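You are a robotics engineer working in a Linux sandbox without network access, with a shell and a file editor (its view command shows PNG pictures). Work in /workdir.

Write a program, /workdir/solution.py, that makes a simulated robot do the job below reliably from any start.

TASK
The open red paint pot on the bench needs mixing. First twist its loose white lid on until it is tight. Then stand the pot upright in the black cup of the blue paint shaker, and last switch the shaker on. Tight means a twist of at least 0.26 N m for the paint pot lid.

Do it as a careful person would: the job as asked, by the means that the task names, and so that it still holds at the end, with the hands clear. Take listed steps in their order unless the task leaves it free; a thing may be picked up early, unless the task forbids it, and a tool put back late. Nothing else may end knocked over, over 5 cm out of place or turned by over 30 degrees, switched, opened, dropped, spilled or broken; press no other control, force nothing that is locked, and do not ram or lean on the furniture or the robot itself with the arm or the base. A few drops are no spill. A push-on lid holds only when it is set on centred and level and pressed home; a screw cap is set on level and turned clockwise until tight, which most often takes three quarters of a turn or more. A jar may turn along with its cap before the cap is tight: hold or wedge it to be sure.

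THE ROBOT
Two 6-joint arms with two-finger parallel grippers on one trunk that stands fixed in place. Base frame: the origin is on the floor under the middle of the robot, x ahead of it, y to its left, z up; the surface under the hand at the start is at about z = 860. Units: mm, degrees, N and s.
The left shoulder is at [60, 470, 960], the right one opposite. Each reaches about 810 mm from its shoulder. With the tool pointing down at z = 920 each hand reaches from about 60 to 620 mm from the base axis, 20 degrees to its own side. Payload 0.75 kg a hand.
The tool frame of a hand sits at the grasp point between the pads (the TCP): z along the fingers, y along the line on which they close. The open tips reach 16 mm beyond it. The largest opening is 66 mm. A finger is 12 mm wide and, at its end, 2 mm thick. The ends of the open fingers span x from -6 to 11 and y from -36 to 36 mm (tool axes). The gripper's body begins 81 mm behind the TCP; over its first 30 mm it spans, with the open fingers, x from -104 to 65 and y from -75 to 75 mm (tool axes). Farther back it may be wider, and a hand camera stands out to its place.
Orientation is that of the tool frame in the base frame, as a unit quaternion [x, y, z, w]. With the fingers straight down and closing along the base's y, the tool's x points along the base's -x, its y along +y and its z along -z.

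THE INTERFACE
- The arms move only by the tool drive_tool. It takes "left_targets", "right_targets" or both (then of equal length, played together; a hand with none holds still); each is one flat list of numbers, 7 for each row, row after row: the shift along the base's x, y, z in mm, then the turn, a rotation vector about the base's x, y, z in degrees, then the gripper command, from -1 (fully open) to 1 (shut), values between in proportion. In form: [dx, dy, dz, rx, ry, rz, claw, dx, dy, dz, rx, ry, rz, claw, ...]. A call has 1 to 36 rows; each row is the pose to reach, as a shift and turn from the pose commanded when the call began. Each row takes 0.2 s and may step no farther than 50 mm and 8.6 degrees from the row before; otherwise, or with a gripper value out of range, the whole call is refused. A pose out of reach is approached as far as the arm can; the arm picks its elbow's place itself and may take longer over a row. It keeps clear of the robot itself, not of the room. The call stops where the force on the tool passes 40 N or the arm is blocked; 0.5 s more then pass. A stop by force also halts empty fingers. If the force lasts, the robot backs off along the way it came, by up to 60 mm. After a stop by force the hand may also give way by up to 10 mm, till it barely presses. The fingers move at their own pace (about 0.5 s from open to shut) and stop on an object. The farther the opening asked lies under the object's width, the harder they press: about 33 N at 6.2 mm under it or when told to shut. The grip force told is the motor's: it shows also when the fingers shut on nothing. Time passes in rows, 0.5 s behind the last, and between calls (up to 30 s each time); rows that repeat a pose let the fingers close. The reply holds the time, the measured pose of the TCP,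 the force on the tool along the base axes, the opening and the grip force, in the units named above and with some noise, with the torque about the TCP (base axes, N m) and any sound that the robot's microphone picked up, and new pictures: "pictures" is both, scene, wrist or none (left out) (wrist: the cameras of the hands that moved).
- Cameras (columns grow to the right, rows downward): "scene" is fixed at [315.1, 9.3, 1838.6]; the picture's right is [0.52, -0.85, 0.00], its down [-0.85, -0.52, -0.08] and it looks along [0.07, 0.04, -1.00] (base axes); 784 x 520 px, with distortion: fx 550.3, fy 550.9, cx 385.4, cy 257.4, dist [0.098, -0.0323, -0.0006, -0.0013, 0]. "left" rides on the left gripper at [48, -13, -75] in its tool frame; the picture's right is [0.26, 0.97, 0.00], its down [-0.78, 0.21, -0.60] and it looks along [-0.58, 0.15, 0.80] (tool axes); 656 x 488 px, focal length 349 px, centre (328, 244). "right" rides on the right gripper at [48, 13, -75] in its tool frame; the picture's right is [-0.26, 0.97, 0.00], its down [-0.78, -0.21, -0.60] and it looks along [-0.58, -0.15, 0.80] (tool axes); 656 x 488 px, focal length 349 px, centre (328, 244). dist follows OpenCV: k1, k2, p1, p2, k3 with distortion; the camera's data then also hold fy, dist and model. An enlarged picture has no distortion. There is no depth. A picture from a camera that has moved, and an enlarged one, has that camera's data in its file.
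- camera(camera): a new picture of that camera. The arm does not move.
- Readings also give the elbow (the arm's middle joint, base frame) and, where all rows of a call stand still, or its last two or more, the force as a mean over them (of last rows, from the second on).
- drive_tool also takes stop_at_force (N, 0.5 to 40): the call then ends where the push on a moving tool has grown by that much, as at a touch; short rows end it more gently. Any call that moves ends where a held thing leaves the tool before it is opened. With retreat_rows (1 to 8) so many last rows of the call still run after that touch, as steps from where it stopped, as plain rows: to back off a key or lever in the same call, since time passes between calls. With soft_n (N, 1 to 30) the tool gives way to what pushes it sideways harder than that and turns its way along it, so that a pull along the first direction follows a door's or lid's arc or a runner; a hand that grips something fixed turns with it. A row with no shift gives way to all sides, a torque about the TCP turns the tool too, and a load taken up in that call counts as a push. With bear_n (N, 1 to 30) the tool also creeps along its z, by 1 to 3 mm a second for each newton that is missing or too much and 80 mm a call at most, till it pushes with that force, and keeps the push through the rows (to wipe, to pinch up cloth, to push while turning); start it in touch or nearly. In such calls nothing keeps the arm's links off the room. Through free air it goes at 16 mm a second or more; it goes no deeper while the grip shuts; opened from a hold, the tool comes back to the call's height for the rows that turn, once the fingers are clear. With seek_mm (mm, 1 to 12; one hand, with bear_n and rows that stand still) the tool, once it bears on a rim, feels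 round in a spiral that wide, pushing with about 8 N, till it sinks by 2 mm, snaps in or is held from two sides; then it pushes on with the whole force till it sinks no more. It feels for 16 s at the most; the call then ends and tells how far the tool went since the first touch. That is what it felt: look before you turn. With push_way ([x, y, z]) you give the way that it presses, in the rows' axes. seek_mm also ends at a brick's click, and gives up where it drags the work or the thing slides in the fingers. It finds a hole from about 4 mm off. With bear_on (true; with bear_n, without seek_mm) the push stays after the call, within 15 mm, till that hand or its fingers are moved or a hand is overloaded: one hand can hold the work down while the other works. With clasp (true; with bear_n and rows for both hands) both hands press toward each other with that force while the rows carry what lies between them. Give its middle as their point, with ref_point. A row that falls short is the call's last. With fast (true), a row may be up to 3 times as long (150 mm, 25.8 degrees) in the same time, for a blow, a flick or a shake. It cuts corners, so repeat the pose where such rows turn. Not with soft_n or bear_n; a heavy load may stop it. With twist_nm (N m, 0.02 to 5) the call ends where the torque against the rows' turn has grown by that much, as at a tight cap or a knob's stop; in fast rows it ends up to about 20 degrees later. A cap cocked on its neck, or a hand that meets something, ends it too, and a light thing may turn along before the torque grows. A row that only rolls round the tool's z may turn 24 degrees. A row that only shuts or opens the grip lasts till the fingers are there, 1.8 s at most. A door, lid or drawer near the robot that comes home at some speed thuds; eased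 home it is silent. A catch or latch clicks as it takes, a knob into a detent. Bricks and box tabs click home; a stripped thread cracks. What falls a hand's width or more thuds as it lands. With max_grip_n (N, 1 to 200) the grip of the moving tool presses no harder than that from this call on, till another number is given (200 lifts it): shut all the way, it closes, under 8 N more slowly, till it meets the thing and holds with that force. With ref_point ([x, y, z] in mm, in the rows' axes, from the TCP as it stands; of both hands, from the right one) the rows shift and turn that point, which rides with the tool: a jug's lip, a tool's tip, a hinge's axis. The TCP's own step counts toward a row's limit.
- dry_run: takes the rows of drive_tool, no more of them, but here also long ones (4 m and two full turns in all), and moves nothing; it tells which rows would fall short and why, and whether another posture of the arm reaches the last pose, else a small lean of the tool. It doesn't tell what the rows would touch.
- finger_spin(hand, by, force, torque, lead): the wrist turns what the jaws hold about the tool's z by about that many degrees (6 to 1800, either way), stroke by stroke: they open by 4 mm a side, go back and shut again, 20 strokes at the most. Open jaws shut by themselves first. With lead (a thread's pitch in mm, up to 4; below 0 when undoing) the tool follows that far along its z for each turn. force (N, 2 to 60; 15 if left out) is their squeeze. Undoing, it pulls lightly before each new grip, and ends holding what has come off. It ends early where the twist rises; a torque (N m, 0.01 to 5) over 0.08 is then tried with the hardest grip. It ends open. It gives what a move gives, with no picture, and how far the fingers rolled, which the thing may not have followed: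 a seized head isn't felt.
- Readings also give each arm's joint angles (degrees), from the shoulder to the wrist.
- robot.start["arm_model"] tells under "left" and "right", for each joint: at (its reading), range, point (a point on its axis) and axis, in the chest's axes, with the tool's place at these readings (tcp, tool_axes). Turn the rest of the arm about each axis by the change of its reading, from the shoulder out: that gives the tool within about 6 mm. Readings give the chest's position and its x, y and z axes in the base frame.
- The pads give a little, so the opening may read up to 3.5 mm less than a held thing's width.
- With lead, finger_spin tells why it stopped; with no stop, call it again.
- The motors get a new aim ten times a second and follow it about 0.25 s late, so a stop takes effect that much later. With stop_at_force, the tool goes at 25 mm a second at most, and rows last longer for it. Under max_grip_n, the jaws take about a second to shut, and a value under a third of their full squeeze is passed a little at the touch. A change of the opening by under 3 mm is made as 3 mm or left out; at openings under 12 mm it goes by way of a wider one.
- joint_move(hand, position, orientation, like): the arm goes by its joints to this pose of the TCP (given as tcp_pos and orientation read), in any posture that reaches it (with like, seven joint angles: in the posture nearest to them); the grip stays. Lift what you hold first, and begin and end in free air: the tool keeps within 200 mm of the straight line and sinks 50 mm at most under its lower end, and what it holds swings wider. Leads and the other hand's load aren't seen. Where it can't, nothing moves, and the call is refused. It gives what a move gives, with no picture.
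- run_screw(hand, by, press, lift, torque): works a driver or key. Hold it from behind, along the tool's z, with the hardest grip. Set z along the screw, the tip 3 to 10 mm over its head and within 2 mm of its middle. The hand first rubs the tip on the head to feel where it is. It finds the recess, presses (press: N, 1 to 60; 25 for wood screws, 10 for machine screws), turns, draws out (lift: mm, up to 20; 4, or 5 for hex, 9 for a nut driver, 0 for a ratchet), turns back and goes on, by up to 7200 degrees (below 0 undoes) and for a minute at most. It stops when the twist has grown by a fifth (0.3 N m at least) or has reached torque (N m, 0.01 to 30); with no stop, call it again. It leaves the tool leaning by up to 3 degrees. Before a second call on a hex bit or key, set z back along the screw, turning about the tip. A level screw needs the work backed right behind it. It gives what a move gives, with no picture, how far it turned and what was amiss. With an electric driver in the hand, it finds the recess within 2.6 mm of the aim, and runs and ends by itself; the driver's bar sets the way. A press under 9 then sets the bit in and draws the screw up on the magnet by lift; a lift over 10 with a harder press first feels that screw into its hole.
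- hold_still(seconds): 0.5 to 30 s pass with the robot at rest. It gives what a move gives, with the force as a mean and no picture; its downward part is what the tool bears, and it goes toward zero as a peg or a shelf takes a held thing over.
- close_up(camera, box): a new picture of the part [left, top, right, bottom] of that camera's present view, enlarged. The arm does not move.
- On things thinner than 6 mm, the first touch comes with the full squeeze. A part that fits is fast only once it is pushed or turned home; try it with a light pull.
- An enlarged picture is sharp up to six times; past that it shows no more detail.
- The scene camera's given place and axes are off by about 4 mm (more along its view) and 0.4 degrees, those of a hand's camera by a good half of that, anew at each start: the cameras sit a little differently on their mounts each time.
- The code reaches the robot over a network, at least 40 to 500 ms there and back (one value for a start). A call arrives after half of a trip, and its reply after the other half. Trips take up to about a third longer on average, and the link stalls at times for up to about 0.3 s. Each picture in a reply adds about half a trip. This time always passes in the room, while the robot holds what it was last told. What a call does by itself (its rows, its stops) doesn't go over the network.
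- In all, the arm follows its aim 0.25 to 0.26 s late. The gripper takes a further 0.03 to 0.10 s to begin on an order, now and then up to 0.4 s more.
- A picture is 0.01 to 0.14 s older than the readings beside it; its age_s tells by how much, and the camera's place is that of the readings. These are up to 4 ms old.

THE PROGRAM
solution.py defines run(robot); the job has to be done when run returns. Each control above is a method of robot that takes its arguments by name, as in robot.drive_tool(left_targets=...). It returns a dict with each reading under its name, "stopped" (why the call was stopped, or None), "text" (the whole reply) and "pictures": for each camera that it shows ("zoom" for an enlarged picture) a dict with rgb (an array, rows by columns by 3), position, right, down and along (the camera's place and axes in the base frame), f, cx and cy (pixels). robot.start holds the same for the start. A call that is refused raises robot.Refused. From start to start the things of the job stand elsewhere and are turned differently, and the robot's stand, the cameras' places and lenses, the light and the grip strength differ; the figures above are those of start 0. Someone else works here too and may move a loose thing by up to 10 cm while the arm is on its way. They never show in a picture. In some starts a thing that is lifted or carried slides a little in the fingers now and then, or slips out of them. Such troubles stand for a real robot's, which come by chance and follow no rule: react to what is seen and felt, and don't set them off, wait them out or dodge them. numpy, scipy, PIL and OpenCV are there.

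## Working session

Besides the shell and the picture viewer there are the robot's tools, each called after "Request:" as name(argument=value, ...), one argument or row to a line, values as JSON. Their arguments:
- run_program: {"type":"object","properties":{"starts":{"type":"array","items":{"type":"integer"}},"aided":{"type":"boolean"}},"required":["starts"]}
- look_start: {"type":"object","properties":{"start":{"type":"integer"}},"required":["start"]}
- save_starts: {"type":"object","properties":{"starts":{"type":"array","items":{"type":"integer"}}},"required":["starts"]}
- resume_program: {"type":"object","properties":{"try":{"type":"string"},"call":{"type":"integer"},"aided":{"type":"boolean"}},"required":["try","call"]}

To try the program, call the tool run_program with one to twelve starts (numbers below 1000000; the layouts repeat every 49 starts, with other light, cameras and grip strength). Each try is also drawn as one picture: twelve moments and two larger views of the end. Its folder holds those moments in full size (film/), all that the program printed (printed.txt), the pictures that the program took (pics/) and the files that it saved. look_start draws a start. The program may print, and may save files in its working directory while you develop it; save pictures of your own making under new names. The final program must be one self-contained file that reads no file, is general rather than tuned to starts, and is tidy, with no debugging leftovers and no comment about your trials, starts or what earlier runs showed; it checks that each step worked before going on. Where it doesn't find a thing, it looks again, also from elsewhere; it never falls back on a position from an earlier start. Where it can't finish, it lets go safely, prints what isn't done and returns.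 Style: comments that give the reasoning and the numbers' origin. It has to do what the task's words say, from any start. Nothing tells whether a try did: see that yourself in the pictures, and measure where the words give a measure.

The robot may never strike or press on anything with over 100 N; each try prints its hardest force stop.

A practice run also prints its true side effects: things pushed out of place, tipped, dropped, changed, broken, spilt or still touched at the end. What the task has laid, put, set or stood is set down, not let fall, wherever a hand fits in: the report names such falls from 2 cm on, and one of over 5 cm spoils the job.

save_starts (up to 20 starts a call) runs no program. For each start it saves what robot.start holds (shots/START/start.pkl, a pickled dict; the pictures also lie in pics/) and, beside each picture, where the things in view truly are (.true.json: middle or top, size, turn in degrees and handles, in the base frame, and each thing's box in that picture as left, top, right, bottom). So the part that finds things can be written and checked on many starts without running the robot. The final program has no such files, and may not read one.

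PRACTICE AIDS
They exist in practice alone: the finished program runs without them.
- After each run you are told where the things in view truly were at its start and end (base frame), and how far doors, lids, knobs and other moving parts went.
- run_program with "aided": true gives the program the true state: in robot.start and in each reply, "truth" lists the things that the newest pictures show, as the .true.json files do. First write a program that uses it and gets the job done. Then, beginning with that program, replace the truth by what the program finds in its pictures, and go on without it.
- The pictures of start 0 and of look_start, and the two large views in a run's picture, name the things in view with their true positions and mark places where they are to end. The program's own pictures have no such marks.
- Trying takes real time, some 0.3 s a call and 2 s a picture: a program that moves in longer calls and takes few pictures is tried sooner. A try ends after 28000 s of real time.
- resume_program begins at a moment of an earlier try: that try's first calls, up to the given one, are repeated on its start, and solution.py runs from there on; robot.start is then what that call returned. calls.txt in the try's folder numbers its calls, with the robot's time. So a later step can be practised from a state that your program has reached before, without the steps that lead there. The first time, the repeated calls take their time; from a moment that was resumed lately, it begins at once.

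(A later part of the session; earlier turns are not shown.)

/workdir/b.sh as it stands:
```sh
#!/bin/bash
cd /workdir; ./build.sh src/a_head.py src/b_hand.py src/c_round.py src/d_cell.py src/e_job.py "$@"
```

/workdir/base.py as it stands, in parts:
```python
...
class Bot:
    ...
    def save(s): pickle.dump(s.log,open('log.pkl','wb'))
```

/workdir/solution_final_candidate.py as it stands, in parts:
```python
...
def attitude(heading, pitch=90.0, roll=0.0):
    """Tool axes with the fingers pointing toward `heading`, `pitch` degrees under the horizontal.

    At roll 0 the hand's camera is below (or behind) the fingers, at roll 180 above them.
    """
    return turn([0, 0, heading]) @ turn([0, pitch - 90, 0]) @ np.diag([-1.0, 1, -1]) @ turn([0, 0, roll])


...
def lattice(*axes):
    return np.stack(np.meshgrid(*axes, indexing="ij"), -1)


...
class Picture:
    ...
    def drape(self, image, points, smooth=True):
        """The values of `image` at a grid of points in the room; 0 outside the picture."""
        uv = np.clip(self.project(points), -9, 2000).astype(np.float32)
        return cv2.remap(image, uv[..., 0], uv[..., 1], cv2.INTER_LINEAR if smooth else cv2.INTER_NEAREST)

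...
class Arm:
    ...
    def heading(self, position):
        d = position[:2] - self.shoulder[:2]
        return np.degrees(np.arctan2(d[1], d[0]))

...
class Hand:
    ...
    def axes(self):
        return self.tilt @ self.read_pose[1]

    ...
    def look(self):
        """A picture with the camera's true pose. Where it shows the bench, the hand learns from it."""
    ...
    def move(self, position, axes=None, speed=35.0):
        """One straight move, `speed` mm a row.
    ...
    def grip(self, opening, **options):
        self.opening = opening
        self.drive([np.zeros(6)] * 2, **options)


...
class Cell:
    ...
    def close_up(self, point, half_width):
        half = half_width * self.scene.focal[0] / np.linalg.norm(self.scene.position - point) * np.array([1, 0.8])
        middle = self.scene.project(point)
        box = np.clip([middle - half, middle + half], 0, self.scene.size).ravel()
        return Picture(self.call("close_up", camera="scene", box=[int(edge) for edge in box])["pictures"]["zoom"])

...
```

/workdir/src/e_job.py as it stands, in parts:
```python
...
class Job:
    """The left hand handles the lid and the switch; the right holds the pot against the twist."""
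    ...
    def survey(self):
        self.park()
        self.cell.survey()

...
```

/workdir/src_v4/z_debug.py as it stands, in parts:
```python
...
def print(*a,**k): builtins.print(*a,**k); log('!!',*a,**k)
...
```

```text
truly, at the start (base frame, mm): paint pot middle [379.0, 185.0, 882.0], turned -169.0 degrees; paint shaker cup seat top [608.0, 30.0, 930.0], turned -90.0 degrees; paint shaker mode switch middle [530.0, 2.0, 887.0], turned to -0.0 degrees (shut 0.0, open 40.0); unpainted owl figure middle [380.0, 300.0, 894.0], turned -90.0 degrees; paint pot lid middle [430.0, 140.0, 903.0], turned -85.0 degrees; paint pot lid middle [365.0, 50.0, 903.0], turned -60.0 degrees; paint pot middle [430.0, 140.0, 882.0], turned -85.0 degrees; paint pot middle [365.0, 50.0, 882.0], turned -60.0 degrees; paint pot lid middle [450.0, 200.0, 866.0], turned 180.0 degrees; spray booth fan switch middle [435.0, -495.0, 896.0], turned to -0.0 degrees (shut 0.0, open 40.0); sponge middle [350.0, -580.0, 876.0]; ultrasonic cleaner start key middle [546.0, 195.0, 902.0], slid to -0.0 (shut 0.0, open 3.0); plinth middle [370.0, 450.0, 871.0], turned -90.0 degrees; unpainted cat figure middle [350.0, -120.0, 892.0], turned -80.0 degrees; paint shaker cup middle [608.0, 30.0, 933.0], slid to -0.0 (shut 0.0, open 4.0); sanding block middle [540.0, -630.0, 874.0], turned -10.0 degrees
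truly, at the end (base frame, mm): paint pot middle [608.0, 32.0, 952.0], turned 4.0 degrees; paint shaker cup seat top [608.0, 31.0, 930.0], turned -91.0 degrees; paint shaker mode switch middle [529.0, 3.0, 899.0], turned to 39.9 degrees (shut 0.0, open 40.0); unpainted cat figure middle [350.0, -120.0, 892.0], turned -80.0 degrees; bench drill power switch middle [535.0, 520.0, 1094.0], turned to -0.0 degrees (shut 0.0, open 40.0); bench drill feed lever middle [551.0, 464.0, 1182.0], turned to -0.0 degrees (shut 0.0, open 60.0); plinth middle [370.0, 450.0, 871.0], turned -90.0 degrees; plinth middle [370.0, 530.0, 871.0], turned -90.0 degrees; paint pot lid middle [365.0, 50.0, 903.0], turned -60.0 degrees; unpainted owl figure middle [380.0, 300.0, 894.0], turned -90.0 degrees; paint pot middle [365.0, 50.0, 882.0], turned -60.0 degrees; bench drill quill middle [580.0, 520.0, 1027.0], slid to 0.0 (shut 0.0, open 56.0); bench drill chuck middle [580.0, 520.0, 992.0], turned to -0.0 degrees (shut 0.0, open 360.0); spray booth turntable middle [560.0, -311.0, 880.0], turned to 0.0 degrees (shut 0.0, open 360.0); filament spool middle [380.0, 685.0, 883.0], turned -40.0 degrees; bench drill middle [620.0, 520.0, 1010.0], turned -90.0 degrees
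truly, parts that move: paint shaker mode switch turns from 0 (shut) to 40 (open) degrees: -0 at the start, -0 to 40 on the way, 39.9 at the end; spray booth fan switch turns from 0 (shut) to 40 (open) degrees: -0 at the start, -0 to -0 on the way, -0 at the end; ultrasonic cleaner start key slides from 0 (shut) to 3 (open) mm: -0 at the start, -0 to -0 on the way, -0 at the end; paint shaker cup slides from 0 (shut) to 4 (open) mm: -0 at the start, -0 to 0.1 on the way, 0 at the end; bench drill quill slides from 0 (shut) to 56 (open) mm: 0 at the start, 0 to 0 on the way, 0 at the end; spray booth turntable turns from 0 (shut) to 360 (open) degrees: 0 at the start, 0 to 0 on the way, 0 at the end; bench drill chuck turns from 0 (shut) to 360 (open) degrees: -0 at the start, -0 to -0 on the way, -0 at the end; bench drill bit slides from 0 (shut) to 14 (open) mm: -0 at the start, -0 to -0 on the way, -0 at the end
Trouble: the lid has been moved.
The lid holds against a twist of 0.43 N m.
Done: the lid is tight, the pot stands in the cup and the shaker runs.

start 521: the program ran to its end; ended at 363 s after 262 calls; force stops 0; side effects: none; picture: runs/062_start521/film.png
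truly, at the start (base frame, mm): paint pot middle [549.0, 180.0, 882.0], turned 70.0 degrees; paint shaker cup seat top [658.0, 30.0, 930.0], turned -90.0 degrees; paint shaker mode switch middle [580.0, 2.0, 887.0], turned to -0.0 degrees (shut 0.0, open 40.0); unpainted cat figure middle [400.0, -120.0, 892.0], turned -80.0 degrees; unpainted owl figure middle [430.0, 300.0, 894.0], turned -90.0 degrees; paint pot lid middle [464.0, -10.0, 903.0], turned -60.0 degrees; paint pot middle [464.0, -10.0, 882.0], turned -60.0 degrees; paint pot lid middle [500.0, 200.0, 866.0], turned 180.0 degrees; paint pot lid middle [529.0, 80.0, 903.0], turned -85.0 degrees; paint pot middle [529.0, 80.0, 882.0], turned -85.0 degrees; ultrasonic cleaner start key middle [596.0, 195.0, 902.0], slid to -0.0 (shut 0.0, open 3.0); plinth middle [420.0, 450.0, 871.0], turned -90.0 degrees; paint shaker cup middle [658.0, 30.0, 933.0], slid to -0.0 (shut 0.0, open 4.0); paint shaker middle [650.0, 30.0, 890.0], turned -90.0 degrees; plinth middle [420.0, 530.0, 871.0], turned -90.0 degrees
truly, at the end (base frame, mm): paint pot middle [657.0, 25.0, 952.0], turned 112.0 degrees; paint shaker cup seat top [658.0, 28.0, 930.0], turned -91.0 degrees; paint shaker mode switch middle [579.0, 3.0, 899.0], turned to 39.9 degrees (shut 0.0, open 40.0); unpainted cat figure middle [400.0, -120.0, 892.0], turned -80.0 degrees; paint pot lid middle [464.0, -10.0, 903.0], turned -60.0 degrees; bench drill power switch middle [585.0, 520.0, 1094.0], turned to -0.0 degrees (shut 0.0, open 40.0); plinth middle [420.0, 450.0, 871.0], turned -90.0 degrees; paint pot middle [464.0, -10.0, 882.0], turned -60.0 degrees; plinth middle [420.0, 530.0, 871.0], turned -90.0 degrees; unpainted owl figure middle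 [430.0, 300.0, 894.0], turned -90.0 degrees; filament spool middle [430.0, 685.0, 883.0], turned -40.0 degrees; bench drill quill middle [630.0, 520.0, 1027.0], slid to 0.0 (shut 0.0, open 56.0); spray booth turntable middle [610.0, -311.0, 880.0], turned to 0.0 degrees (shut 0.0, open 360.0); bench drill chuck middle [630.0, 520.0, 992.0], turned to -0.0 degrees (shut 0.0, open 360.0); paint pot lid middle [529.0, 80.0, 903.0], turned -85.0 degrees; paint pot middle [529.0, 80.0, 882.0], turned -85.0 degrees
truly, parts that move: paint shaker mode switch turns from 0 (shut) to 40 (open) degrees: -0 at the start, -0 to 40 on the way, 39.9 at the end; ultrasonic cleaner start key slides from 0 (shut) to 3 (open) mm: -0 at the start, -0 to -0 on the way, -0 at the end; paint shaker cup slides from 0 (shut) to 4 (open) mm: -0 at the start, -0 to 0.1 on the way, 0 at the end; spray booth turntable turns from 0 (shut) to 360 (open) degrees: 0 at the start, 0 to 0 on the way, 0 at the end; paint shaker shaft slides from -3 (shut) to 3 (open) mm: 0 at the start, -2.9 to 2.3 on the way, 2.3 at the end; figure bench second top drawer slides from 0 (shut) to 400 (open) mm: 0 at the start, 0 to 0 on the way, 0 at the end; bench drill quill slides from 0 (shut) to 56 (open) mm: 0 at the start, 0 to 0 on the way, 0 at the end; bench drill chuck turns from 0 (shut) to 360 (open) degrees: -0 at the start, -0 to -0 on the way, -0 at the end
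The lid holds against a twist of 0.35 N m.
Done: the lid is tight, the pot stands in the cup and the shaker runs.

start 522: the program ran to its end; ended at 356 s after 242 calls; force stops 0; side effects: none; picture: runs/062_start522/film.png
truly, at the start (base frame, mm): paint pot middle [334.0, 68.0, 882.0], turned -12.0 degrees; paint shaker cup seat top [608.0, 30.0, 930.0], turned -90.0 degrees; paint shaker mode switch middle [530.0, 2.0, 887.0], turned to -0.0 degrees (shut 0.0, open 40.0); unpainted cat figure middle [350.0, -120.0, 892.0], turned -80.0 degrees; unpainted owl figure middle [380.0, 300.0, 894.0], turned -90.0 degrees; paint pot lid middle [430.0, -86.0, 903.0], turned -85.0 degrees; paint pot lid middle [365.0, -176.0, 903.0], turned -60.0 degrees; paint pot lid middle [450.0, 200.0, 866.0], turned 180.0 degrees; paint pot middle [430.0, -86.0, 882.0], turned -85.0 degrees; paint pot middle [365.0, -176.0, 882.0], turned -60.0 degrees; ultrasonic cleaner start key middle [546.0, 195.0, 902.0], slid to -0.0 (shut 0.0, open 3.0); paint shaker cup middle [608.0, 30.0, 933.0], slid to -0.0 (shut 0.0, open 4.0); plinth middle [370.0, 450.0, 871.0], turned -90.0 degrees; bench drill feed lever middle [552.0, 464.0, 1182.0], turned to -0.0 degrees (shut 0.0, open 60.0); paint shaker middle [600.0, 30.0, 890.0], turned -90.0 degrees; cleaner tank middle [665.0, 250.0, 955.0], turned 180.0 degrees
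truly, at the end (base frame, mm): paint pot middle [607.0, 36.0, 952.0], turned 169.0 degrees; paint shaker cup seat top [607.0, 33.0, 930.0], turned -91.0 degrees; paint shaker mode switch middle [528.0, 4.0, 899.0], turned to 39.9 degrees (shut 0.0, open 40.0); paint pot lid middle [365.0, -176.0, 903.0], turned -60.0 degrees; paint pot middle [365.0, -176.0, 882.0], turned -60.0 degrees; unpainted cat figure middle [350.0, -120.0, 892.0], turned -80.0 degrees; paint pot lid middle [430.0, -86.0, 903.0], turned -85.0 degrees; bench drill feed lever middle [552.0, 464.0, 1182.0], turned to -0.0 degrees (shut 0.0, open 60.0); bench drill power switch middle [535.0, 520.0, 1094.0], turned to -0.0 degrees (shut 0.0, open 40.0); paint pot middle [430.0, -86.0, 882.0], turned -85.0 degrees; plinth middle [370.0, 450.0, 871.0], turned -90.0 degrees; plinth middle [370.0, 530.0, 871.0], turned -90.0 degrees; unpainted owl figure middle [380.0, 300.0, 894.0], turned -90.0 degrees; bench drill quill middle [580.0, 520.0, 1027.0], slid to 0.0 (shut 0.0, open 56.0); bench drill chuck middle [580.0, 520.0, 992.0], turned to -0.0 degrees (shut 0.0, open 360.0); spray booth turntable middle [560.0, -311.0, 880.0], turned to 0.0 degrees (shut 0.0, open 360.0)
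truly, parts that move: paint shaker mode switch turns from 0 (shut) to 40 (open) degrees: -0 at the start, -0 to 40 on the way, 39.9 at the end; ultrasonic cleaner start key slides from 0 (shut) to 3 (open) mm: -0 at the start, -0 to -0 on the way, -0 at the end; paint shaker cup slides from 0 (shut) to 4 (open) mm: -0 at the start, -0 to 0.1 on the way, 0 at the end; bench drill feed lever turns from 0 (shut) to 60 (open) degrees: -0 at the start, -0 to -0 on the way, -0 at the end; spray booth fan switch turns from 0 (shut) to 40 (open) degrees: -0 at the start, -0 to -0 on the way, -0 at the end; bench drill power switch turns from 0 (shut) to 40 (open) degrees: -0 at the start, -0 to -0 on the way, -0 at the end; bench drill quill slides from 0 (shut) to 56 (open) mm: 0 at the start, 0 to 0 on the way, 0 at the end; bench drill chuck turns from 0 (shut) to 360 (open) degrees: -0 at the start, -0 to -0 on the way, -0 at the end
The lid holds against a twist of 0.41 N m.
Done: the lid is tight, the pot stands in the cup and the shaker runs.

start 523: the program ran to its end; ended at 375 s after 218 calls; force stops 0; side effects: none; picture: runs/062_start523/film.png
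truly, at the start (base frame, mm): paint pot middle [311.0, 390.0, 882.0], turned 54.0 degrees; paint shaker cup seat top [608.0, 80.0, 930.0], turned -90.0 degrees; paint shaker mode switch middle [530.0, 52.0, 887.0], turned to -0.0 degrees (shut 0.0, open 40.0); bench drill feed lever middle [551.0, 514.0, 1182.0], turned to -0.0 degrees (shut 0.0, open 60.0); bench drill power switch middle [535.0, 570.0, 1094.0], turned to -0.0 degrees (shut 0.0, open 40.0); unpainted owl figure middle [380.0, 350.0, 894.0], turned -90.0 degrees; plinth middle [370.0, 500.0, 871.0], turned -90.0 degrees; sponge middle [350.0, -530.0, 876.0]; spray booth fan switch middle [435.0, -445.0, 896.0], turned to -0.0 degrees (shut 0.0, open 40.0); bench drill quill middle [580.0, 570.0, 1027.0], slid to 0.0 (shut 0.0, open 56.0); plinth middle [370.0, 580.0, 871.0], turned -90.0 degrees; bench drill chuck middle [580.0, 570.0, 992.0], turned to -0.0 degrees (shut 0.0, open 360.0); bench drill bit middle [580.0, 570.0, 962.0], slid to -0.0 (shut 0.0, open 14.0); bench drill middle [620.0, 570.0, 1010.0], turned -90.0 degrees; paint pot lid middle [450.0, 250.0, 866.0], turned 180.0 degrees; paint pot lid middle [430.0, 185.0, 903.0], turned -85.0 degrees
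truly, at the end (base frame, mm): paint pot middle [605.0, 76.0, 952.0], turned -149.0 degrees; paint shaker cup seat top [607.0, 78.0, 930.0], turned -91.0 degrees; paint shaker mode switch middle [528.0, 55.0, 899.0], turned to 39.9 degrees (shut 0.0, open 40.0); unpainted cat figure middle [350.0, -70.0, 892.0], turned -80.0 degrees; bench drill feed lever middle [551.0, 514.0, 1182.0], turned to -0.0 degrees (shut 0.0, open 60.0); bench drill power switch middle [535.0, 570.0, 1094.0], turned to -0.0 degrees (shut 0.0, open 40.0); unpainted owl figure middle [380.0, 350.0, 894.0], turned -90.0 degrees; plinth middle [370.0, 500.0, 871.0], turned -90.0 degrees; plinth middle [370.0, 580.0, 871.0], turned -90.0 degrees; bench drill quill middle [580.0, 570.0, 1027.0], slid to 0.0 (shut 0.0, open 56.0); paint pot lid middle [365.0, 95.0, 903.0], turned -60.0 degrees; paint pot middle [365.0, 95.0, 882.0], turned -60.0 degrees; bench drill chuck middle [580.0, 570.0, 992.0], turned to -0.0 degrees (shut 0.0, open 360.0); sponge middle [350.0, -530.0, 876.0]; filament spool middle [380.0, 735.0, 883.0], turned -40.0 degrees; bench drill middle [620.0, 570.0, 1010.0], turned -90.0 degrees
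truly, parts that move: paint shaker mode switch turns from 0 (shut) to 40 (open) degrees: -0 at the start, -0 to 40 on the way, 39.9 at the end; bench drill feed lever turns from 0 (shut) to 60 (open) degrees: -0 at the start, -0 to -0 on the way, -0 at the end; bench drill power switch turns from 0 (shut) to 40 (open) degrees: -0 at the start, -0 to -0 on the way, -0 at the end; spray booth fan switch turns from 0 (shut) to 40 (open) degrees: -0 at the start, -0 to -0 on the way, -0 at the end; bench drill quill slides from 0 (shut) to 56 (open) mm: 0 at the start, 0 to 0 on the way, 0 at the end; bench drill chuck turns from 0 (shut) to 360 (open) degrees: -0 at the start, -0 to -0 on the way, -0 at the end; bench drill bit slides from 0 (shut) to 14 (open) mm: -0 at the start, -0 to -0 on the way, -0 at the end; paint shaker cup slides from 0 (shut) to 4 (open) mm: -0 at the start, -0 to 0.1 on the way, -0 at the end
The lid holds against a twist of 0.39 N m.
Done: the lid is tight, the pot stands in the cup and the shaker runs.

start 524: the program ran to its end; ended at 332 s after 231 calls; force stops 0; side effects: none; picture: runs/062_start524/film.png
truly, at the start (base frame, mm): paint pot middle [317.0, 255.0, 882.0], turned -40.0 degrees; paint shaker cup seat top [608.0, 30.0, 930.0], turned -90.0 degrees; paint shaker mode switch middle [530.0, 2.0, 887.0], turned to -0.0 degrees (shut 0.0, open 40.0); unpainted owl figure middle [380.0, 300.0, 894.0], turned -90.0 degrees; paint pot lid middle [430.0, 125.0, 903.0], turned -85.0 degrees; spray booth fan switch middle [435.0, -495.0, 896.0], turned to -0.0 degrees (shut 0.0, open 40.0); paint pot lid middle [450.0, 200.0, 866.0], turned 180.0 degrees; plinth middle [370.0, 450.0, 871.0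], turned -90.0 degrees; sponge middle [350.0, -580.0, 876.0]; paint pot middle [430.0, 125.0, 882.0], turned -85.0 degrees; ultrasonic cleaner start key middle [546.0, 195.0, 902.0], slid to -0.0 (shut 0.0, open 3.0); paint pot lid middle [365.0, 35.0, 903.0], turned -60.0 degrees; plinth middle [370.0, 530.0, 871.0], turned -90.0 degrees; paint pot middle [365.0, 35.0, 882.0], turned -60.0 degrees; bench drill quill middle [580.0, 520.0, 1027.0], slid to 0.0 (shut 0.0, open 56.0); bench drill chuck middle [580.0, 520.0, 992.0], turned to -0.0 degrees (shut 0.0, open 360.0)
truly, at the end (base frame, mm): paint pot middle [608.0, 32.0, 952.0], turned 143.0 degrees; paint shaker cup seat top [607.0, 30.0, 930.0], turned -92.0 degrees; paint shaker mode switch middle [528.0, 6.0, 899.0], turned to 39.9 degrees (shut 0.0, open 40.0); unpainted cat figure middle [350.0, -120.0, 892.0], turned -80.0 degrees; bench drill feed lever middle [551.0, 464.0, 1182.0], turned to -0.0 degrees (shut 0.0, open 60.0); bench drill power switch middle [535.0, 520.0, 1094.0], turned to -0.0 degrees (shut 0.0, open 40.0); paint pot lid middle [365.0, 35.0, 903.0], turned -60.0 degrees; plinth middle [370.0, 450.0, 871.0], turned -90.0 degrees; plinth middle [370.0, 530.0, 871.0], turned -90.0 degrees; paint pot middle [365.0, 35.0, 882.0], turned -60.0 degrees; unpainted owl figure middle [380.0, 300.0, 894.0], turned -90.0 degrees; bench drill quill middle [580.0, 520.0, 1027.0], slid to 0.0 (shut 0.0, open 56.0); bench drill chuck middle [580.0, 520.0, 992.0], turned to -0.0 degrees (shut 0.0, open 360.0); filament spool middle [380.0, 685.0, 883.0], turned -40.0 degrees; spray booth fan switch middle [435.0, -495.0, 896.0], turned to -0.0 degrees (shut 0.0, open 40.0); paint pot lid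 middle [430.0, 125.0, 903.0], turned -85.0 degrees
truly, parts that move: paint shaker mode switch turns from 0 (shut) to 40 (open) degrees: -0 at the start, -0 to 40 on the way, 39.9 at the end; spray booth fan switch turns from 0 (shut) to 40 (open) degrees: -0 at the start, -0 to -0 on the way, -0 at the end; ultrasonic cleaner start key slides from 0 (shut) to 3 (open) mm: -0 at the start, -0 to -0 on the way, -0 at the end; bench drill quill slides from 0 (shut) to 56 (open) mm: 0 at the start, 0 to 0 on the way, 0 at the end; bench drill chuck turns from 0 (shut) to 360 (open) degrees: -0 at the start, -0 to -0 on the way, -0 at the end; bench drill bit slides from 0 (shut) to 14 (open) mm: -0 at the start, -0 to -0 on the way, -0 at the end; spray booth turntable turns from 0 (shut) to 360 (open) degrees: 0 at the start, 0 to 0 on the way, 0 at the end; paint shaker cup slides from 0 (shut) to 4 (open) mm: -0 at the start, -0 to 0.1 on the way, -0 at the end
The lid holds against a twist of 0.30 N m.
Done: the lid is tight, the pot stands in the cup and the shaker runs.

start 525: the program ran to its end; ended at 333 s after 233 calls; force stops 0; side effects: none; picture: runs/062_start525/film.png
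truly, at the start (base frame, mm): paint pot middle [317.0, 188.0, 882.0], turned -134.0 degrees; paint shaker cup seat top [608.0, 30.0, 930.0], turned -90.0 degrees; paint shaker mode switch middle [530.0, 2.0, 887.0], turned to -0.0 degrees (shut 0.0, open 40.0); unpainted owl figure middle [380.0, 300.0, 894.0], turned -90.0 degrees; paint pot lid middle [365.0, -51.0, 903.0], turned -60.0 degrees; unpainted cat figure middle [350.0, -120.0, 892.0], turned -80.0 degrees; paint pot middle [365.0, -51.0, 882.0], turned -60.0 degrees; paint pot lid middle [430.0, 39.0, 903.0], turned -85.0 degrees; paint pot lid middle [450.0, 200.0, 866.0], turned 180.0 degrees; paint pot middle [430.0, 39.0, 882.0], turned -85.0 degrees; bench drill feed lever middle [552.0, 464.0, 1182.0], turned to -0.0 degrees (shut 0.0, open 60.0); ultrasonic cleaner start key middle [546.0, 195.0, 902.0], slid to -0.0 (shut 0.0, open 3.0); plinth middle [370.0, 450.0, 871.0], turned -90.0 degrees; plinth middle [370.0, 530.0, 871.0], turned -90.0 degrees; bench drill quill middle [580.0, 520.0, 1027.0], slid to 0.0 (shut 0.0, open 56.0); cleaner tank middle [665.0, 250.0, 955.0], turned 180.0 degrees
truly, at the end (base frame, mm): paint pot middle [607.0, 33.0, 952.0], turned 34.0 degrees; paint shaker cup seat top [608.0, 30.0, 930.0], turned -90.0 degrees; paint shaker mode switch middle [529.0, 2.0, 899.0], turned to 39.9 degrees (shut 0.0, open 40.0); unpainted cat figure middle [350.0, -120.0, 892.0], turned -80.0 degrees; paint pot lid middle [365.0, -51.0, 903.0], turned -60.0 degrees; bench drill feed lever middle [552.0, 464.0, 1182.0], turned to -0.0 degrees (shut 0.0, open 60.0); paint pot middle [365.0, -51.0, 882.0], turned -60.0 degrees; bench drill power switch middle [535.0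, 520.0, 1094.0], turned to -0.0 degrees (shut 0.0, open 40.0); plinth middle [370.0, 450.0, 871.0], turned -90.0 degrees; plinth middle [370.0, 530.0, 871.0], turned -90.0 degrees; unpainted owl figure middle [380.0, 300.0, 894.0], turned -90.0 degrees; paint pot lid middle [430.0, 39.0, 903.0], turned -85.0 degrees; bench drill quill middle [580.0, 520.0, 1027.0], slid to 0.0 (shut 0.0, open 56.0); paint pot middle [430.0, 39.0, 882.0], turned -85.0 degrees; spray booth turntable middle [560.0, -311.0, 880.0], turned to 0.0 degrees (shut 0.0, open 360.0); bench drill chuck middle [580.0, 520.0, 992.0], turned to -0.0 degrees (shut 0.0, open 360.0)
truly, parts that move: paint shaker mode switch turns from 0 (shut) to 40 (open) degrees: -0 at the start, -0 to 40 on the way, 39.9 at the end; bench drill feed lever turns from 0 (shut) to 60 (open) degrees: -0 at the start, -0 to -0 on the way, -0 at the end; ultrasonic cleaner start key slides from 0 (shut) to 3 (open) mm: -0 at the start, -0 to -0 on the way, -0 at the end; bench drill quill slides from 0 (shut) to 56 (open) mm: 0 at the start, 0 to 0 on the way, 0 at the end; spray booth fan switch turns from 0 (shut) to 40 (open) degrees: -0 at the start, -0 to -0 on the way, -0 at the end; bench drill chuck turns from 0 (shut) to 360 (open) degrees: -0 at the start, -0 to -0 on the way, -0 at the end; bench drill bit slides from 0 (shut) to 14 (open) mm: -0 at the start, -0 to -0 on the way, -0 at the end; paint shaker cup slides from 0 (shut) to 4 (open) mm: -0 at the start, -0 to -0 on the way, -0 at the end
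The lid holds against a twist of 0.37 N m.
Done: the lid is tight, the pot stands in the cup and the shaker runs.

start 526: the program ran to its end; ended at 351 s after 230 calls; force stops 0; side effects: none; picture: runs/062_start526/film.png
truly, at the start (base frame, mm): paint pot middle [317.0, 106.0, 882.0], turned -50.0 degrees; paint shaker cup seat top [608.0, 30.0, 930.0], turned -90.0 degrees; paint shaker mode switch middle [530.0, 2.0, 887.0], turned to -0.0 degrees (shut 0.0, open 40.0); paint pot lid middle [315.0, -10.0, 903.0], turned -60.0 degrees; paint pot lid middle [380.0, 80.0, 903.0], turned -85.0 degrees; unpainted cat figure middle [350.0, -120.0, 892.0], turned -80.0 degrees; paint pot middle [315.0, -10.0, 882.0], turned -60.0 degrees; unpainted owl figure middle [380.0, 300.0, 894.0], turned -90.0 degrees; paint pot middle [380.0, 80.0, 882.0], turned -85.0 degrees; paint pot lid middle [450.0, 200.0, 866.0], turned 180.0 degrees; ultrasonic cleaner start key middle [546.0, 195.0, 902.0], slid to -0.0 (shut 0.0, open 3.0); paint shaker cup middle [608.0, 30.0, 933.0], slid to -0.0 (shut 0.0, open 4.0); plinth middle [370.0, 450.0, 871.0], turned -90.0 degrees; paint shaker middle [600.0, 30.0, 890.0], turned -90.0 degrees; cleaner tank middle [665.0, 250.0, 955.0], turned -180.0 degrees; ultrasonic cleaner middle [650.0, 250.0, 895.0], turned -90.0 degrees
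truly, at the end (base frame, mm): paint pot middle [607.0, 24.0, 952.0], turned 145.0 degrees; paint shaker cup seat top [607.0, 27.0, 930.0], turned -91.0 degrees; paint shaker mode switch middle [529.0, 3.0, 899.0], turned to 39.9 degrees (shut 0.0, open 40.0); unpainted cat figure middle [350.0, -120.0, 892.0], turned -80.0 degrees; paint pot lid middle [315.0, -10.0, 903.0], turned -60.0 degrees; bench drill power switch middle [535.0, 520.0, 1094.0], turned to -0.0 degrees (shut 0.0, open 40.0); bench drill feed lever middle [551.0, 464.0, 1182.0], turned to -0.0 degrees (shut 0.0, open 60.0); paint pot middle [315.0, -10.0, 882.0], turned -60.0 degrees; plinth middle [370.0, 450.0, 871.0], turned -90.0 degrees; plinth middle [370.0, 530.0, 871.0], turned -90.0 degrees; unpainted owl figure middle [380.0, 300.0, 894.0], turned -90.0 degrees; paint pot lid middle [380.0, 80.0, 903.0], turned -85.0 degrees; bench drill quill middle [580.0, 520.0, 1027.0], slid to 0.0 (shut 0.0, open 56.0); paint pot middle [380.0, 80.0, 882.0], turned -85.0 degrees; bench drill chuck middle [580.0, 520.0, 992.0], turned to -0.0 degrees (shut 0.0, open 360.0); spray booth turntable middle [560.0, -311.0, 880.0], turned to 0.0 degrees (shut 0.0, open 360.0)
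truly, parts that move: paint shaker mode switch turns from 0 (shut) to 40 (open) degrees: -0 at the start, -0 to 40 on the way, 39.9 at the end; ultrasonic cleaner start key slides from 0 (shut) to 3 (open) mm: -0 at the start, -0 to -0 on the way, -0 at the end; paint shaker cup slides from 0 (shut) to 4 (open) mm: -0 at the start, -0 to 0.1 on the way, 0 at the end; spray booth fan switch turns from 0 (shut) to 40 (open) degrees: -0 at the start, -0 to -0 on the way, -0 at the end; spray booth turntable turns from 0 (shut) to 360 (open) degrees: 0 at the start, 0 to 0 on the way, 0 at the end; paint shaker shaft slides from -3 (shut) to 3 (open) mm: 0 at the start, -3 to 3 on the way, -2.8 at the end; figure bench second top drawer slides from 0 (shut) to 400 (open) mm: 0 at the start, 0 to 0 on the way, 0 at the end; bench drill quill slides from 0 (shut) to 56 (open) mm: 0 at the start, 0 to 0 on the way, 0 at the end
The lid holds against a twist of 0.36 N m.
Done: the lid is tight, the pot stands in the cup and the shaker runs.

start 527: the program ran to its end; ended at 841 s after 481 calls; force stops 0; side effects: none; picture: runs/062_start527/film.png
truly, at the start (base frame, mm): paint pot middle [371.0, 106.0, 882.0], turned -94.0 degrees; paint shaker cup seat top [608.0, 80.0, 930.0], turned -90.0 degrees; paint shaker mode switch middle [530.0, 52.0, 887.0], turned to -0.0 degrees (shut 0.0, open 40.0); unpainted owl figure middle [380.0, 350.0, 894.0], turned -90.0 degrees; paint pot lid middle [480.0, 130.0, 903.0], turned -85.0 degrees; paint pot lid middle [415.0, 40.0, 903.0], turned -60.0 degrees; sponge middle [350.0, -530.0, 876.0]; paint pot lid middle [450.0, 250.0, 866.0], turned 180.0 degrees; spray booth fan switch middle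 [435.0, -445.0, 896.0], turned to -0.0 degrees (shut 0.0, open 40.0); paint pot middle [480.0, 130.0, 882.0], turned -85.0 degrees; paint pot middle [415.0, 40.0, 882.0], turned -60.0 degrees; ultrasonic cleaner start key middle [546.0, 245.0, 902.0], slid to -0.0 (shut 0.0, open 3.0); unpainted cat figure middle [350.0, -70.0, 892.0], turned -80.0 degrees; paint shaker cup middle [608.0, 80.0, 933.0], slid to -0.0 (shut 0.0, open 4.0); sanding block middle [540.0, -580.0, 874.0], turned -10.0 degrees; paint shaker middle [600.0, 80.0, 890.0], turned -90.0 degrees
truly, at the end (base frame, mm): paint pot middle [451.0, 248.0, 882.0], turned 55.0 degrees; paint shaker cup seat top [608.0, 80.0, 930.0], turned -90.0 degrees; paint shaker mode switch middle [530.0, 52.0, 887.0], turned to -0.0 degrees (shut 0.0, open 40.0); unpainted cat figure middle [350.0, -70.0, 892.0], turned -80.0 degrees; bench drill feed lever middle [551.0, 514.0, 1182.0], turned to -0.0 degrees (shut 0.0, open 60.0); bench drill power switch middle [535.0, 570.0, 1094.0], turned to -0.0 degrees (shut 0.0, open 40.0); unpainted owl figure middle [380.0, 350.0, 894.0], turned -90.0 degrees; plinth middle [370.0, 500.0, 871.0], turned -90.0 degrees; plinth middle [370.0, 580.0, 871.0], turned -90.0 degrees; paint pot lid middle [415.0, 40.0, 903.0], turned -60.0 degrees; paint pot middle [415.0, 40.0, 882.0], turned -60.0 degrees; spray booth fan switch middle [435.0, -445.0, 896.0], turned to -0.0 degrees (shut 0.0, open 40.0); bench drill quill middle [580.0, 570.0, 1027.0], slid to 0.0 (shut 0.0, open 56.0); spray booth turntable middle [560.0, -261.0, 880.0], turned to 0.0 degrees (shut 0.0, open 360.0); bench drill chuck middle [580.0, 570.0, 992.0], turned to -0.0 degrees (shut 0.0, open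 360.0); paint pot lid middle [451.0, 248.0, 903.0], turned 39.0 degrees
truly, parts that move: paint shaker mode switch turns from 0 (shut) to 40 (open) degrees: -0 at the start, -0 to -0 on the way, -0 at the end; spray booth fan switch turns from 0 (shut) to 40 (open) degrees: -0 at the start, -0 to -0 on the way, -0 at the end; ultrasonic cleaner start key slides from 0 (shut) to 3 (open) mm: -0 at the start, -0 to -0 on the way, -0 at the end; paint shaker cup slides from 0 (shut) to 4 (open) mm: -0 at the start, -0 to -0 on the way, -0 at the end; bench drill quill slides from 0 (shut) to 56 (open) mm: 0 at the start, 0 to 0 on the way, 0 at the end; bench drill chuck turns from 0 (shut) to 360 (open) degrees: -0 at the start, -0 to -0 on the way, -0 at the end; bench drill bit slides from 0 (shut) to 14 (open) mm: -0 at the start, -0 to -0 on the way, -0 at the end; spray booth turntable turns from 0 (shut) to 360 (open) degrees: 0 at the start, 0 to 0 on the way, 0 at the end
Trouble: the left hand didn't get the lid.
Trouble: the lid isn't to be seen.
Trouble: the lid isn't to be seen.
Trouble: the lid isn't to be seen.
Trouble: the lid isn't to be seen.
Trouble: the lid isn't to be seen.
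Trouble: the lid isn't to be seen.
Trouble: the lid isn't to be seen.
Trouble: the lid isn't to be seen.
Trouble: the lid isn't to be seen.
Trouble: the lid isn't to be seen.
Trouble: the lid isn't to be seen.
Not done: tightening the lid, standing the pot in the cup, switching on

start 528: the program ran to its end; ended at 404 s after 257 calls; force stops 2, the hardest at 40 N; side effects: none; picture: runs/062_start528/film.png
truly, at the start (base frame, mm): paint pot middle [397.0, 136.0, 882.0], turned -4.0 degrees; paint shaker cup seat top [608.0, 30.0, 930.0], turned -90.0 degrees; paint shaker mode switch middle [530.0, 2.0, 887.0], turned to -0.0 degrees (shut 0.0, open 40.0); unpainted owl figure middle [380.0, 300.0, 894.0], turned -90.0 degrees; paint pot lid middle [450.0, 200.0, 866.0], turned 180.0 degrees; paint pot lid middle [398.0, 80.0, 903.0], turned -85.0 degrees; spray booth fan switch middle [435.0, -495.0, 896.0], turned to -0.0 degrees (shut 0.0, open 40.0); paint pot middle [398.0, 80.0, 882.0], turned -85.0 degrees; sponge middle [350.0, -580.0, 876.0]; ultrasonic cleaner start key middle [546.0, 195.0, 902.0], slid to -0.0 (shut 0.0, open 3.0); plinth middle [370.0, 450.0, 871.0], turned -90.0 degrees; paint pot lid middle [333.0, -10.0, 903.0], turned -60.0 degrees; paint pot middle [333.0, -10.0, 882.0], turned -60.0 degrees; plinth middle [370.0, 530.0, 871.0], turned -90.0 degrees; cleaner tank middle [665.0, 250.0, 955.0], turned -180.0 degrees; ultrasonic cleaner middle [650.0, 250.0, 895.0], turned -90.0 degrees
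truly, at the end (base frame, mm): paint pot middle [604.0, 25.0, 952.0], turned 175.0 degrees; paint shaker cup seat top [607.0, 28.0, 930.0], turned -92.0 degrees; paint shaker mode switch middle [527.0, 5.0, 899.0], turned to 39.9 degrees (shut 0.0, open 40.0); unpainted cat figure middle [350.0, -120.0, 892.0], turned -80.0 degrees; paint pot lid middle [333.0, -10.0, 903.0], turned -60.0 degrees; bench drill power switch middle [535.0, 520.0, 1094.0], turned to -0.0 degrees (shut 0.0, open 40.0); bench drill feed lever middle [551.0, 464.0, 1182.0], turned to -0.0 degrees (shut 0.0, open 60.0); paint pot middle [333.0, -10.0, 882.0], turned -60.0 degrees; plinth middle [370.0, 450.0, 871.0], turned -90.0 degrees; plinth middle [370.0, 530.0, 871.0], turned -90.0 degrees; unpainted owl figure middle [380.0, 300.0, 894.0], turned -90.0 degrees; bench drill quill middle [580.0, 520.0, 1027.0], slid to 0.0 (shut 0.0, open 56.0); paint pot lid middle [398.0, 80.0, 903.0], turned -85.0 degrees; bench drill chuck middle [580.0, 520.0, 992.0], turned to -0.0 degrees (shut 0.0, open 360.0); filament spool middle [380.0, 685.0, 883.0], turned -40.0 degrees; paint pot middle [398.0, 80.0, 882.0], turned -85.0 degrees
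truly, parts that move: paint shaker mode switch turns from 0 (shut) to 40 (open) degrees: -0 at the start, -0 to 40 on the way, 39.9 at the end; spray booth fan switch turns from 0 (shut) to 40 (open) degrees: -0 at the start, -0 to -0 on the way, -0 at the end; ultrasonic cleaner start key slides from 0 (shut) to 3 (open) mm: -0 at the start, -0 to -0 on the way, -0 at the end; spray booth turntable turns from 0 (shut) to 360 (open) degrees: 0 at the start, 0 to 0 on the way, 0 at the end; paint shaker cup slides from 0 (shut) to 4 (open) mm: -0 at the start, -0 to -0 on the way, -0 at the end; paint shaker shaft slides from -3 (shut) to 3 (open) mm: 0 at the start, -2.8 to 3 on the way, -2.8 at the end; bench drill quill slides from 0 (shut) to 56 (open) mm: 0 at the start, 0 to 0 on the way, 0 at the end; bench drill chuck turns from 0 (shut) to 360 (open) degrees: -0 at the start, -0 to -0 on the way, -0 at the end
The lid holds against a twist of 0.42 N m.
Trouble: stopped in row 3 (left hand): the force on the tool passed its limit at 40 N (the readings are from after the stop); the commanded pose is now the measured one.
Trouble: stopped in row 3 (left hand): the force on the tool passed its limit at 40 N (the readings are from after the stop); the commanded pose is now the measured one.
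Done: the lid is tight, the pot stands in the cup and the shaker runs.
```

```bash
cd /workdir && ls runs/062_start505/film runs/062_start527/film | tr '\n' ' '; echo; tail -56 runs/062_start505/calls.txt | awk '{printf "%s:%s:%s ", $1,$2,substr($4,1,3)}'; echo; ls runs/062_start505/pics | grep left.png | tr '\n' ' '; echo; ls runs/062_start527/pics | grep -E "(left|right).png" | tr '\n' ' '; echo; sed -n 60,260p runs/062_start527/calls.txt | awk '$4!="drive_tool"{printf "%s:%s:%s ", $1,$2,substr($4,1,3)}'
```

```text
runs/062_start505/film: 00_0s.png 01_26s.png 02_53s.png 03_76s.png 04_99s.png 05_126s.png 06_151s.png 07_192s.png 08_240s.png 09_303s.png 10_373s.png 11_441s.png  runs/062_start527/film: 00_0s.png 01_42s.png 02_64s.png 03_99s.png 04_152s.png 05_213s.png 06_265s.png 07_366s.png 08_507s.png 09_668s.png 10_746s.png 11_841s.png 
183:354.1:dri 184:355.5:dri 185:357.0:dri 186:359.4:dri 187:361.4:dri 188:364.1:dri 189:368.9:dri 190:369.3:clo 191:370.1:clo 192:370.8:clo 193:371.5:clo 194:372.3:clo 195:373.1:clo 196:375.2:clo 197:376.0:clo 198:376.8:clo 199:377.5:clo 200:378.2:clo 201:379.0:clo 202:379.8:clo 203:380.6:clo 204:381.3:clo 205:382.1:clo 206:387.4:dri 207:389.4:dri 208:389.9:cam 209:392.8:dri 210:393.3:cam 211:396.6:dri 212:398.4:dri 213:400.1:dri 214:402.1:dri 215:404.1:dri 216:406.1:dri 217:407.9:dri 218:410.6:dri 219:412.2:dri 220:413.9:dri 221:416.0:dri 222:417.6:dri 223:419.1:dri 224:420.7:dri 225:423.3:dri 226:425.3:dri 227:427.2:dri 228:432.0:dri 229:432.5:clo 230:433.2:clo 231:434.0:clo 232:434.7:clo 233:435.5:clo 234:436.3:clo 235:438.4:clo 236:439.2:clo 237:440.0:clo 238:440.8:clo 
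000_left.png 020_left.png 024_left.png 028_left.png 046_left.png 050_left.png 054_left.png 095_left.png 100_left.png 119_left.png 123_left.png 160_left.png 164_left.png 185_left.png 188_left.png 202_left.png 207_left.png 247_left.png 250_left.png 
000_left.png 000_right.png 013_right.png 019_left.png 022_left.png 026_left.png 046_left.png 050_left.png 054_left.png 081_left.png 086_left.png 090_right.png 092_right.png 106_left.png 110_left.png 148_left.png 151_left.png 172_left.png 189_left.png 205_left.png 226_left.png 229_left.png 246_left.png 274_left.png 276_left.png 278_left.png 280_left.png 283_left.png 285_left.png 287_left.png 299_left.png 301_left.png 303_left.png 306_left.png 308_left.png 310_left.png 312_left.png 324_left.png 326_left.png 328_left.png 331_left.png 333_left.png 335_left.png 337_left.png 349_left.png 351_left.png 353_left.png 355_left.png 357_left.png 360_left.png 362_left.png 373_left.png 375_left.png 378_left.png 380_left.png 382_left.png 384_left.png 386_left.png 398_left.png 400_left.png 402_left.png 404_left.png 406_left.png 409_left.png 411_left.png 422_left.png 424_left.png 427_left.png 429_left.png 431_left.png 433_left.png 435_left.png 446_left.png 449_left.png 451_left.png 453_left.png 455_left.png 457_left.png 459_left.png 471_left.png 473_left.png 475_left.png 477_left.png 479_left.png 481_left.png 483_left.png 495_left.png 497_left.png 499_left.png 501_left.png 503_left.png 505_left.png 508_left.png 519_left.png 521_left.png 523_left.png 525_left.png 527_left.png 529_left.png 532_left.png 
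65:103.8:cam 69:111.5:cam 72:117.4:cam 74:121.7:cam 86:140.1:cam 89:144.9:cam 122:190.3:cam 125:195.5:cam 144:220.9:cam 159:240.4:cam 174:260.4:cam 193:284.9:cam 196:290.2:cam 211:313.1:cam 229:340.5:clo 230:340.7:clo 231:340.9:clo 232:341.1:clo 233:341.4:clo 234:341.6:clo 235:343.8:clo 237:347.9:cam 239:352.8:cam 241:358.4:cam 243:362.3:cam 245:366.5:cam 247:371.6:cam 249:375.9:cam 252:384.6:clo 253:384.8:clo 254:385.0:clo 255:385.3:clo 256:385.5:clo 257:385.7:clo 258:387.7:clo 260:392.1:cam 
```

View /workdir/runs/062_start505/film.png

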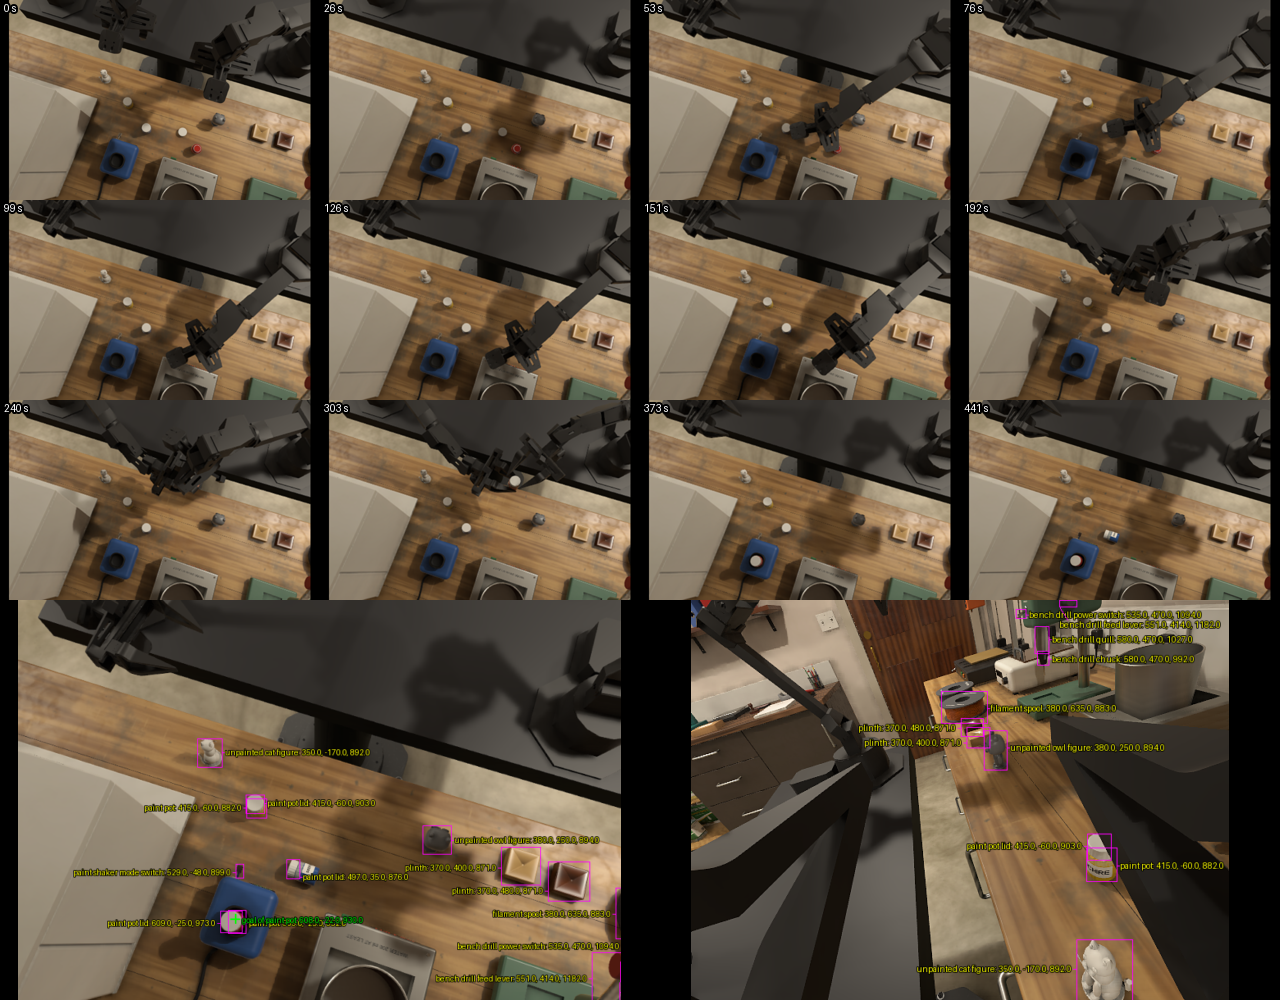

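```bash
cd /workdir && cp -r src src_v5 && cat > src/x_carve.py <<'EOF'


def run(robot):
    job = Job(robot); left = job.left; cell = job.cell
    job.survey()
    grid = lattice(np.arange(-110, 81, 2.0), np.arange(-90, 91, 2.0), np.arange(-150, 21, 2.0))
    for opening in (34, 12):
        left.grip(opening)
        votes = np.zeros(grid.shape[:3], np.uint8)
        for pitch, rolls in ((20, (0, 30, 60, 90, 120)), (45, (120, 80, 40, 0, -40, -80, -120)), (20, (-120, -90, -60, -30)), (75, (-30, 30))):
            for roll in rolls:
                place = np.array([520.0, 110, 1040]) - (pitch - 20) * np.array([1.0, -0.6, 0.3])
                try:
                    left.move(place, attitude(left.arm.heading(place), pitch, roll))
                except Trouble as t:
                    print(t); continue
                left.look()
                pic = cell.close_up(left.position - 60 * left.axes[:, 2], 170)
                pts = left.position + grid @ left.axes.T
                wood = cv2.erode(pic.wood.astype(np.uint8), np.ones((3, 3)))
                if left.located:
                    votes += pic.drape(wood, pts.reshape(grid.shape[0], -1, 3), smooth=False).reshape(votes.shape)
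                print(opening, pitch, roll, left.located, end="; ")
        np.save(f"votes{opening}.npy", votes)
EOF
./b.sh src/x_carve.py
```

```text
(no output)
```

Request:
run_program(
  starts=[0],
  aided=true,
)

```text
start 0: the program ran to its end; ended at 132 s after 118 calls; force stops 0; side effects: none; picture: runs/063_start0/film.png
truly, at the start (base frame, mm): paint pot middle [321.0, 74.0, 882.0], turned -69.0 degrees; paint shaker cup seat top [608.0, 30.0, 930.0], turned -90.0 degrees; paint shaker mode switch middle [530.0, 2.0, 887.0], turned to -0.0 degrees (shut 0.0, open 40.0); paint pot lid middle [332.0, -10.0, 903.0], turned -60.0 degrees; unpainted cat figure middle [350.0, -120.0, 892.0], turned -80.0 degrees; paint pot middle [332.0, -10.0, 882.0], turned -60.0 degrees; unpainted owl figure middle [380.0, 300.0, 894.0], turned -90.0 degrees; paint pot lid middle [397.0, 80.0, 903.0], turned -85.0 degrees; paint pot middle [397.0, 80.0, 882.0], turned -85.0 degrees; paint pot lid middle [450.0, 200.0, 866.0], turned 180.0 degrees; ultrasonic cleaner start key middle [546.0, 195.0, 902.0], slid to -0.0 (shut 0.0, open 3.0); plinth middle [370.0, 450.0, 871.0], turned -90.0 degrees; paint shaker cup middle [608.0, 30.0, 933.0], slid to -0.0 (shut 0.0, open 4.0); paint shaker middle [600.0, 30.0, 890.0], turned -90.0 degrees; cleaner tank middle [665.0, 250.0, 955.0], turned -180.0 degrees; ultrasonic cleaner middle [650.0, 250.0, 895.0], turned -90.0 degrees
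truly, at the end (base frame, mm): paint pot middle [321.0, 74.0, 882.0], turned -69.0 degrees; paint shaker cup seat top [608.0, 30.0, 930.0], turned -90.0 degrees; paint shaker mode switch middle [530.0, 2.0, 887.0], turned to -0.0 degrees (shut 0.0, open 40.0); ultrasonic cleaner start key middle [546.0, 195.0, 902.0], slid to -0.0 (shut 0.0, open 3.0); paint pot lid middle [397.0, 80.0, 903.0], turned -85.0 degrees; paint pot lid middle [450.0, 200.0, 866.0], turned 180.0 degrees; paint pot middle [397.0, 80.0, 882.0], turned -85.0 degrees; paint shaker cup middle [608.0, 30.0, 933.0], slid to -0.0 (shut 0.0, open 4.0); paint shaker middle [600.0, 30.0, 890.0], turned -90.0 degrees; cleaner tank middle [665.0, 250.0, 955.0], turned -180.0 degrees; paint pot lid middle [332.0, -10.0, 903.0], turned -60.0 degrees; ultrasonic cleaner middle [650.0, 250.0, 895.0], turned -90.0 degrees; paint pot middle [332.0, -10.0, 882.0], turned -60.0 degrees; sponge middle [350.0, -580.0, 876.0]; spray booth fan switch middle [435.0, -495.0, 896.0], turned to -0.0 degrees (shut 0.0, open 40.0); unpainted cat figure middle [350.0, -120.0, 892.0], turned -80.0 degrees
truly, parts that move: paint shaker mode switch turns from 0 (shut) to 40 (open) degrees: -0 at the start, -0 to -0 on the way, -0 at the end; ultrasonic cleaner start key slides from 0 (shut) to 3 (open) mm: -0 at the start, -0 to -0 on the way, -0 at the end; paint shaker cup slides from 0 (shut) to 4 (open) mm: -0 at the start, -0 to -0 on the way, -0 at the end; spray booth fan switch turns from 0 (shut) to 40 (open) degrees: -0 at the start, -0 to -0 on the way, -0 at the end; bench drill quill slides from 0 (shut) to 56 (open) mm: 0 at the start, 0 to 0 on the way, 0 at the end; bench drill chuck turns from 0 (shut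) to 360 (open) degrees: -0 at the start, -0 to -0 on the way, -0 at the end; bench drill bit slides from 0 (shut) to 14 (open) mm: -0 at the start, -0 to -0 on the way, -0 at the end
34 20 0 False; 34 20 30 False; 34 20 60 False; 34 20 90 False; 34 20 120 True; 34 45 120 True; 34 45 80 True; 34 45 40 True; 34 45 0 False; 34 45 -40 False; 34 45 -80 True; 34 45 -120 True; 34 20 -120 True; 34 20 -90 False; 34 20 -60 False; 34 20 -30 False; 34 75 -30 True; 34 75 30 True; 12 20 0 False; 12 20 30 False; 12 20 60 False; 12 20 90 False; 12 20 120 False; 12 45 120 True; 12 45 80 False; 12 45 40 True; 12 45 0 False; 12 45 -40 False; 12 45 -80 True; 12 45 -120 True; 12 20 -120 True; 12 20 -90 False; 12 20 -60 False; 12 20 -30 False; 12 75 -30 False; 12 75 30 True;
```

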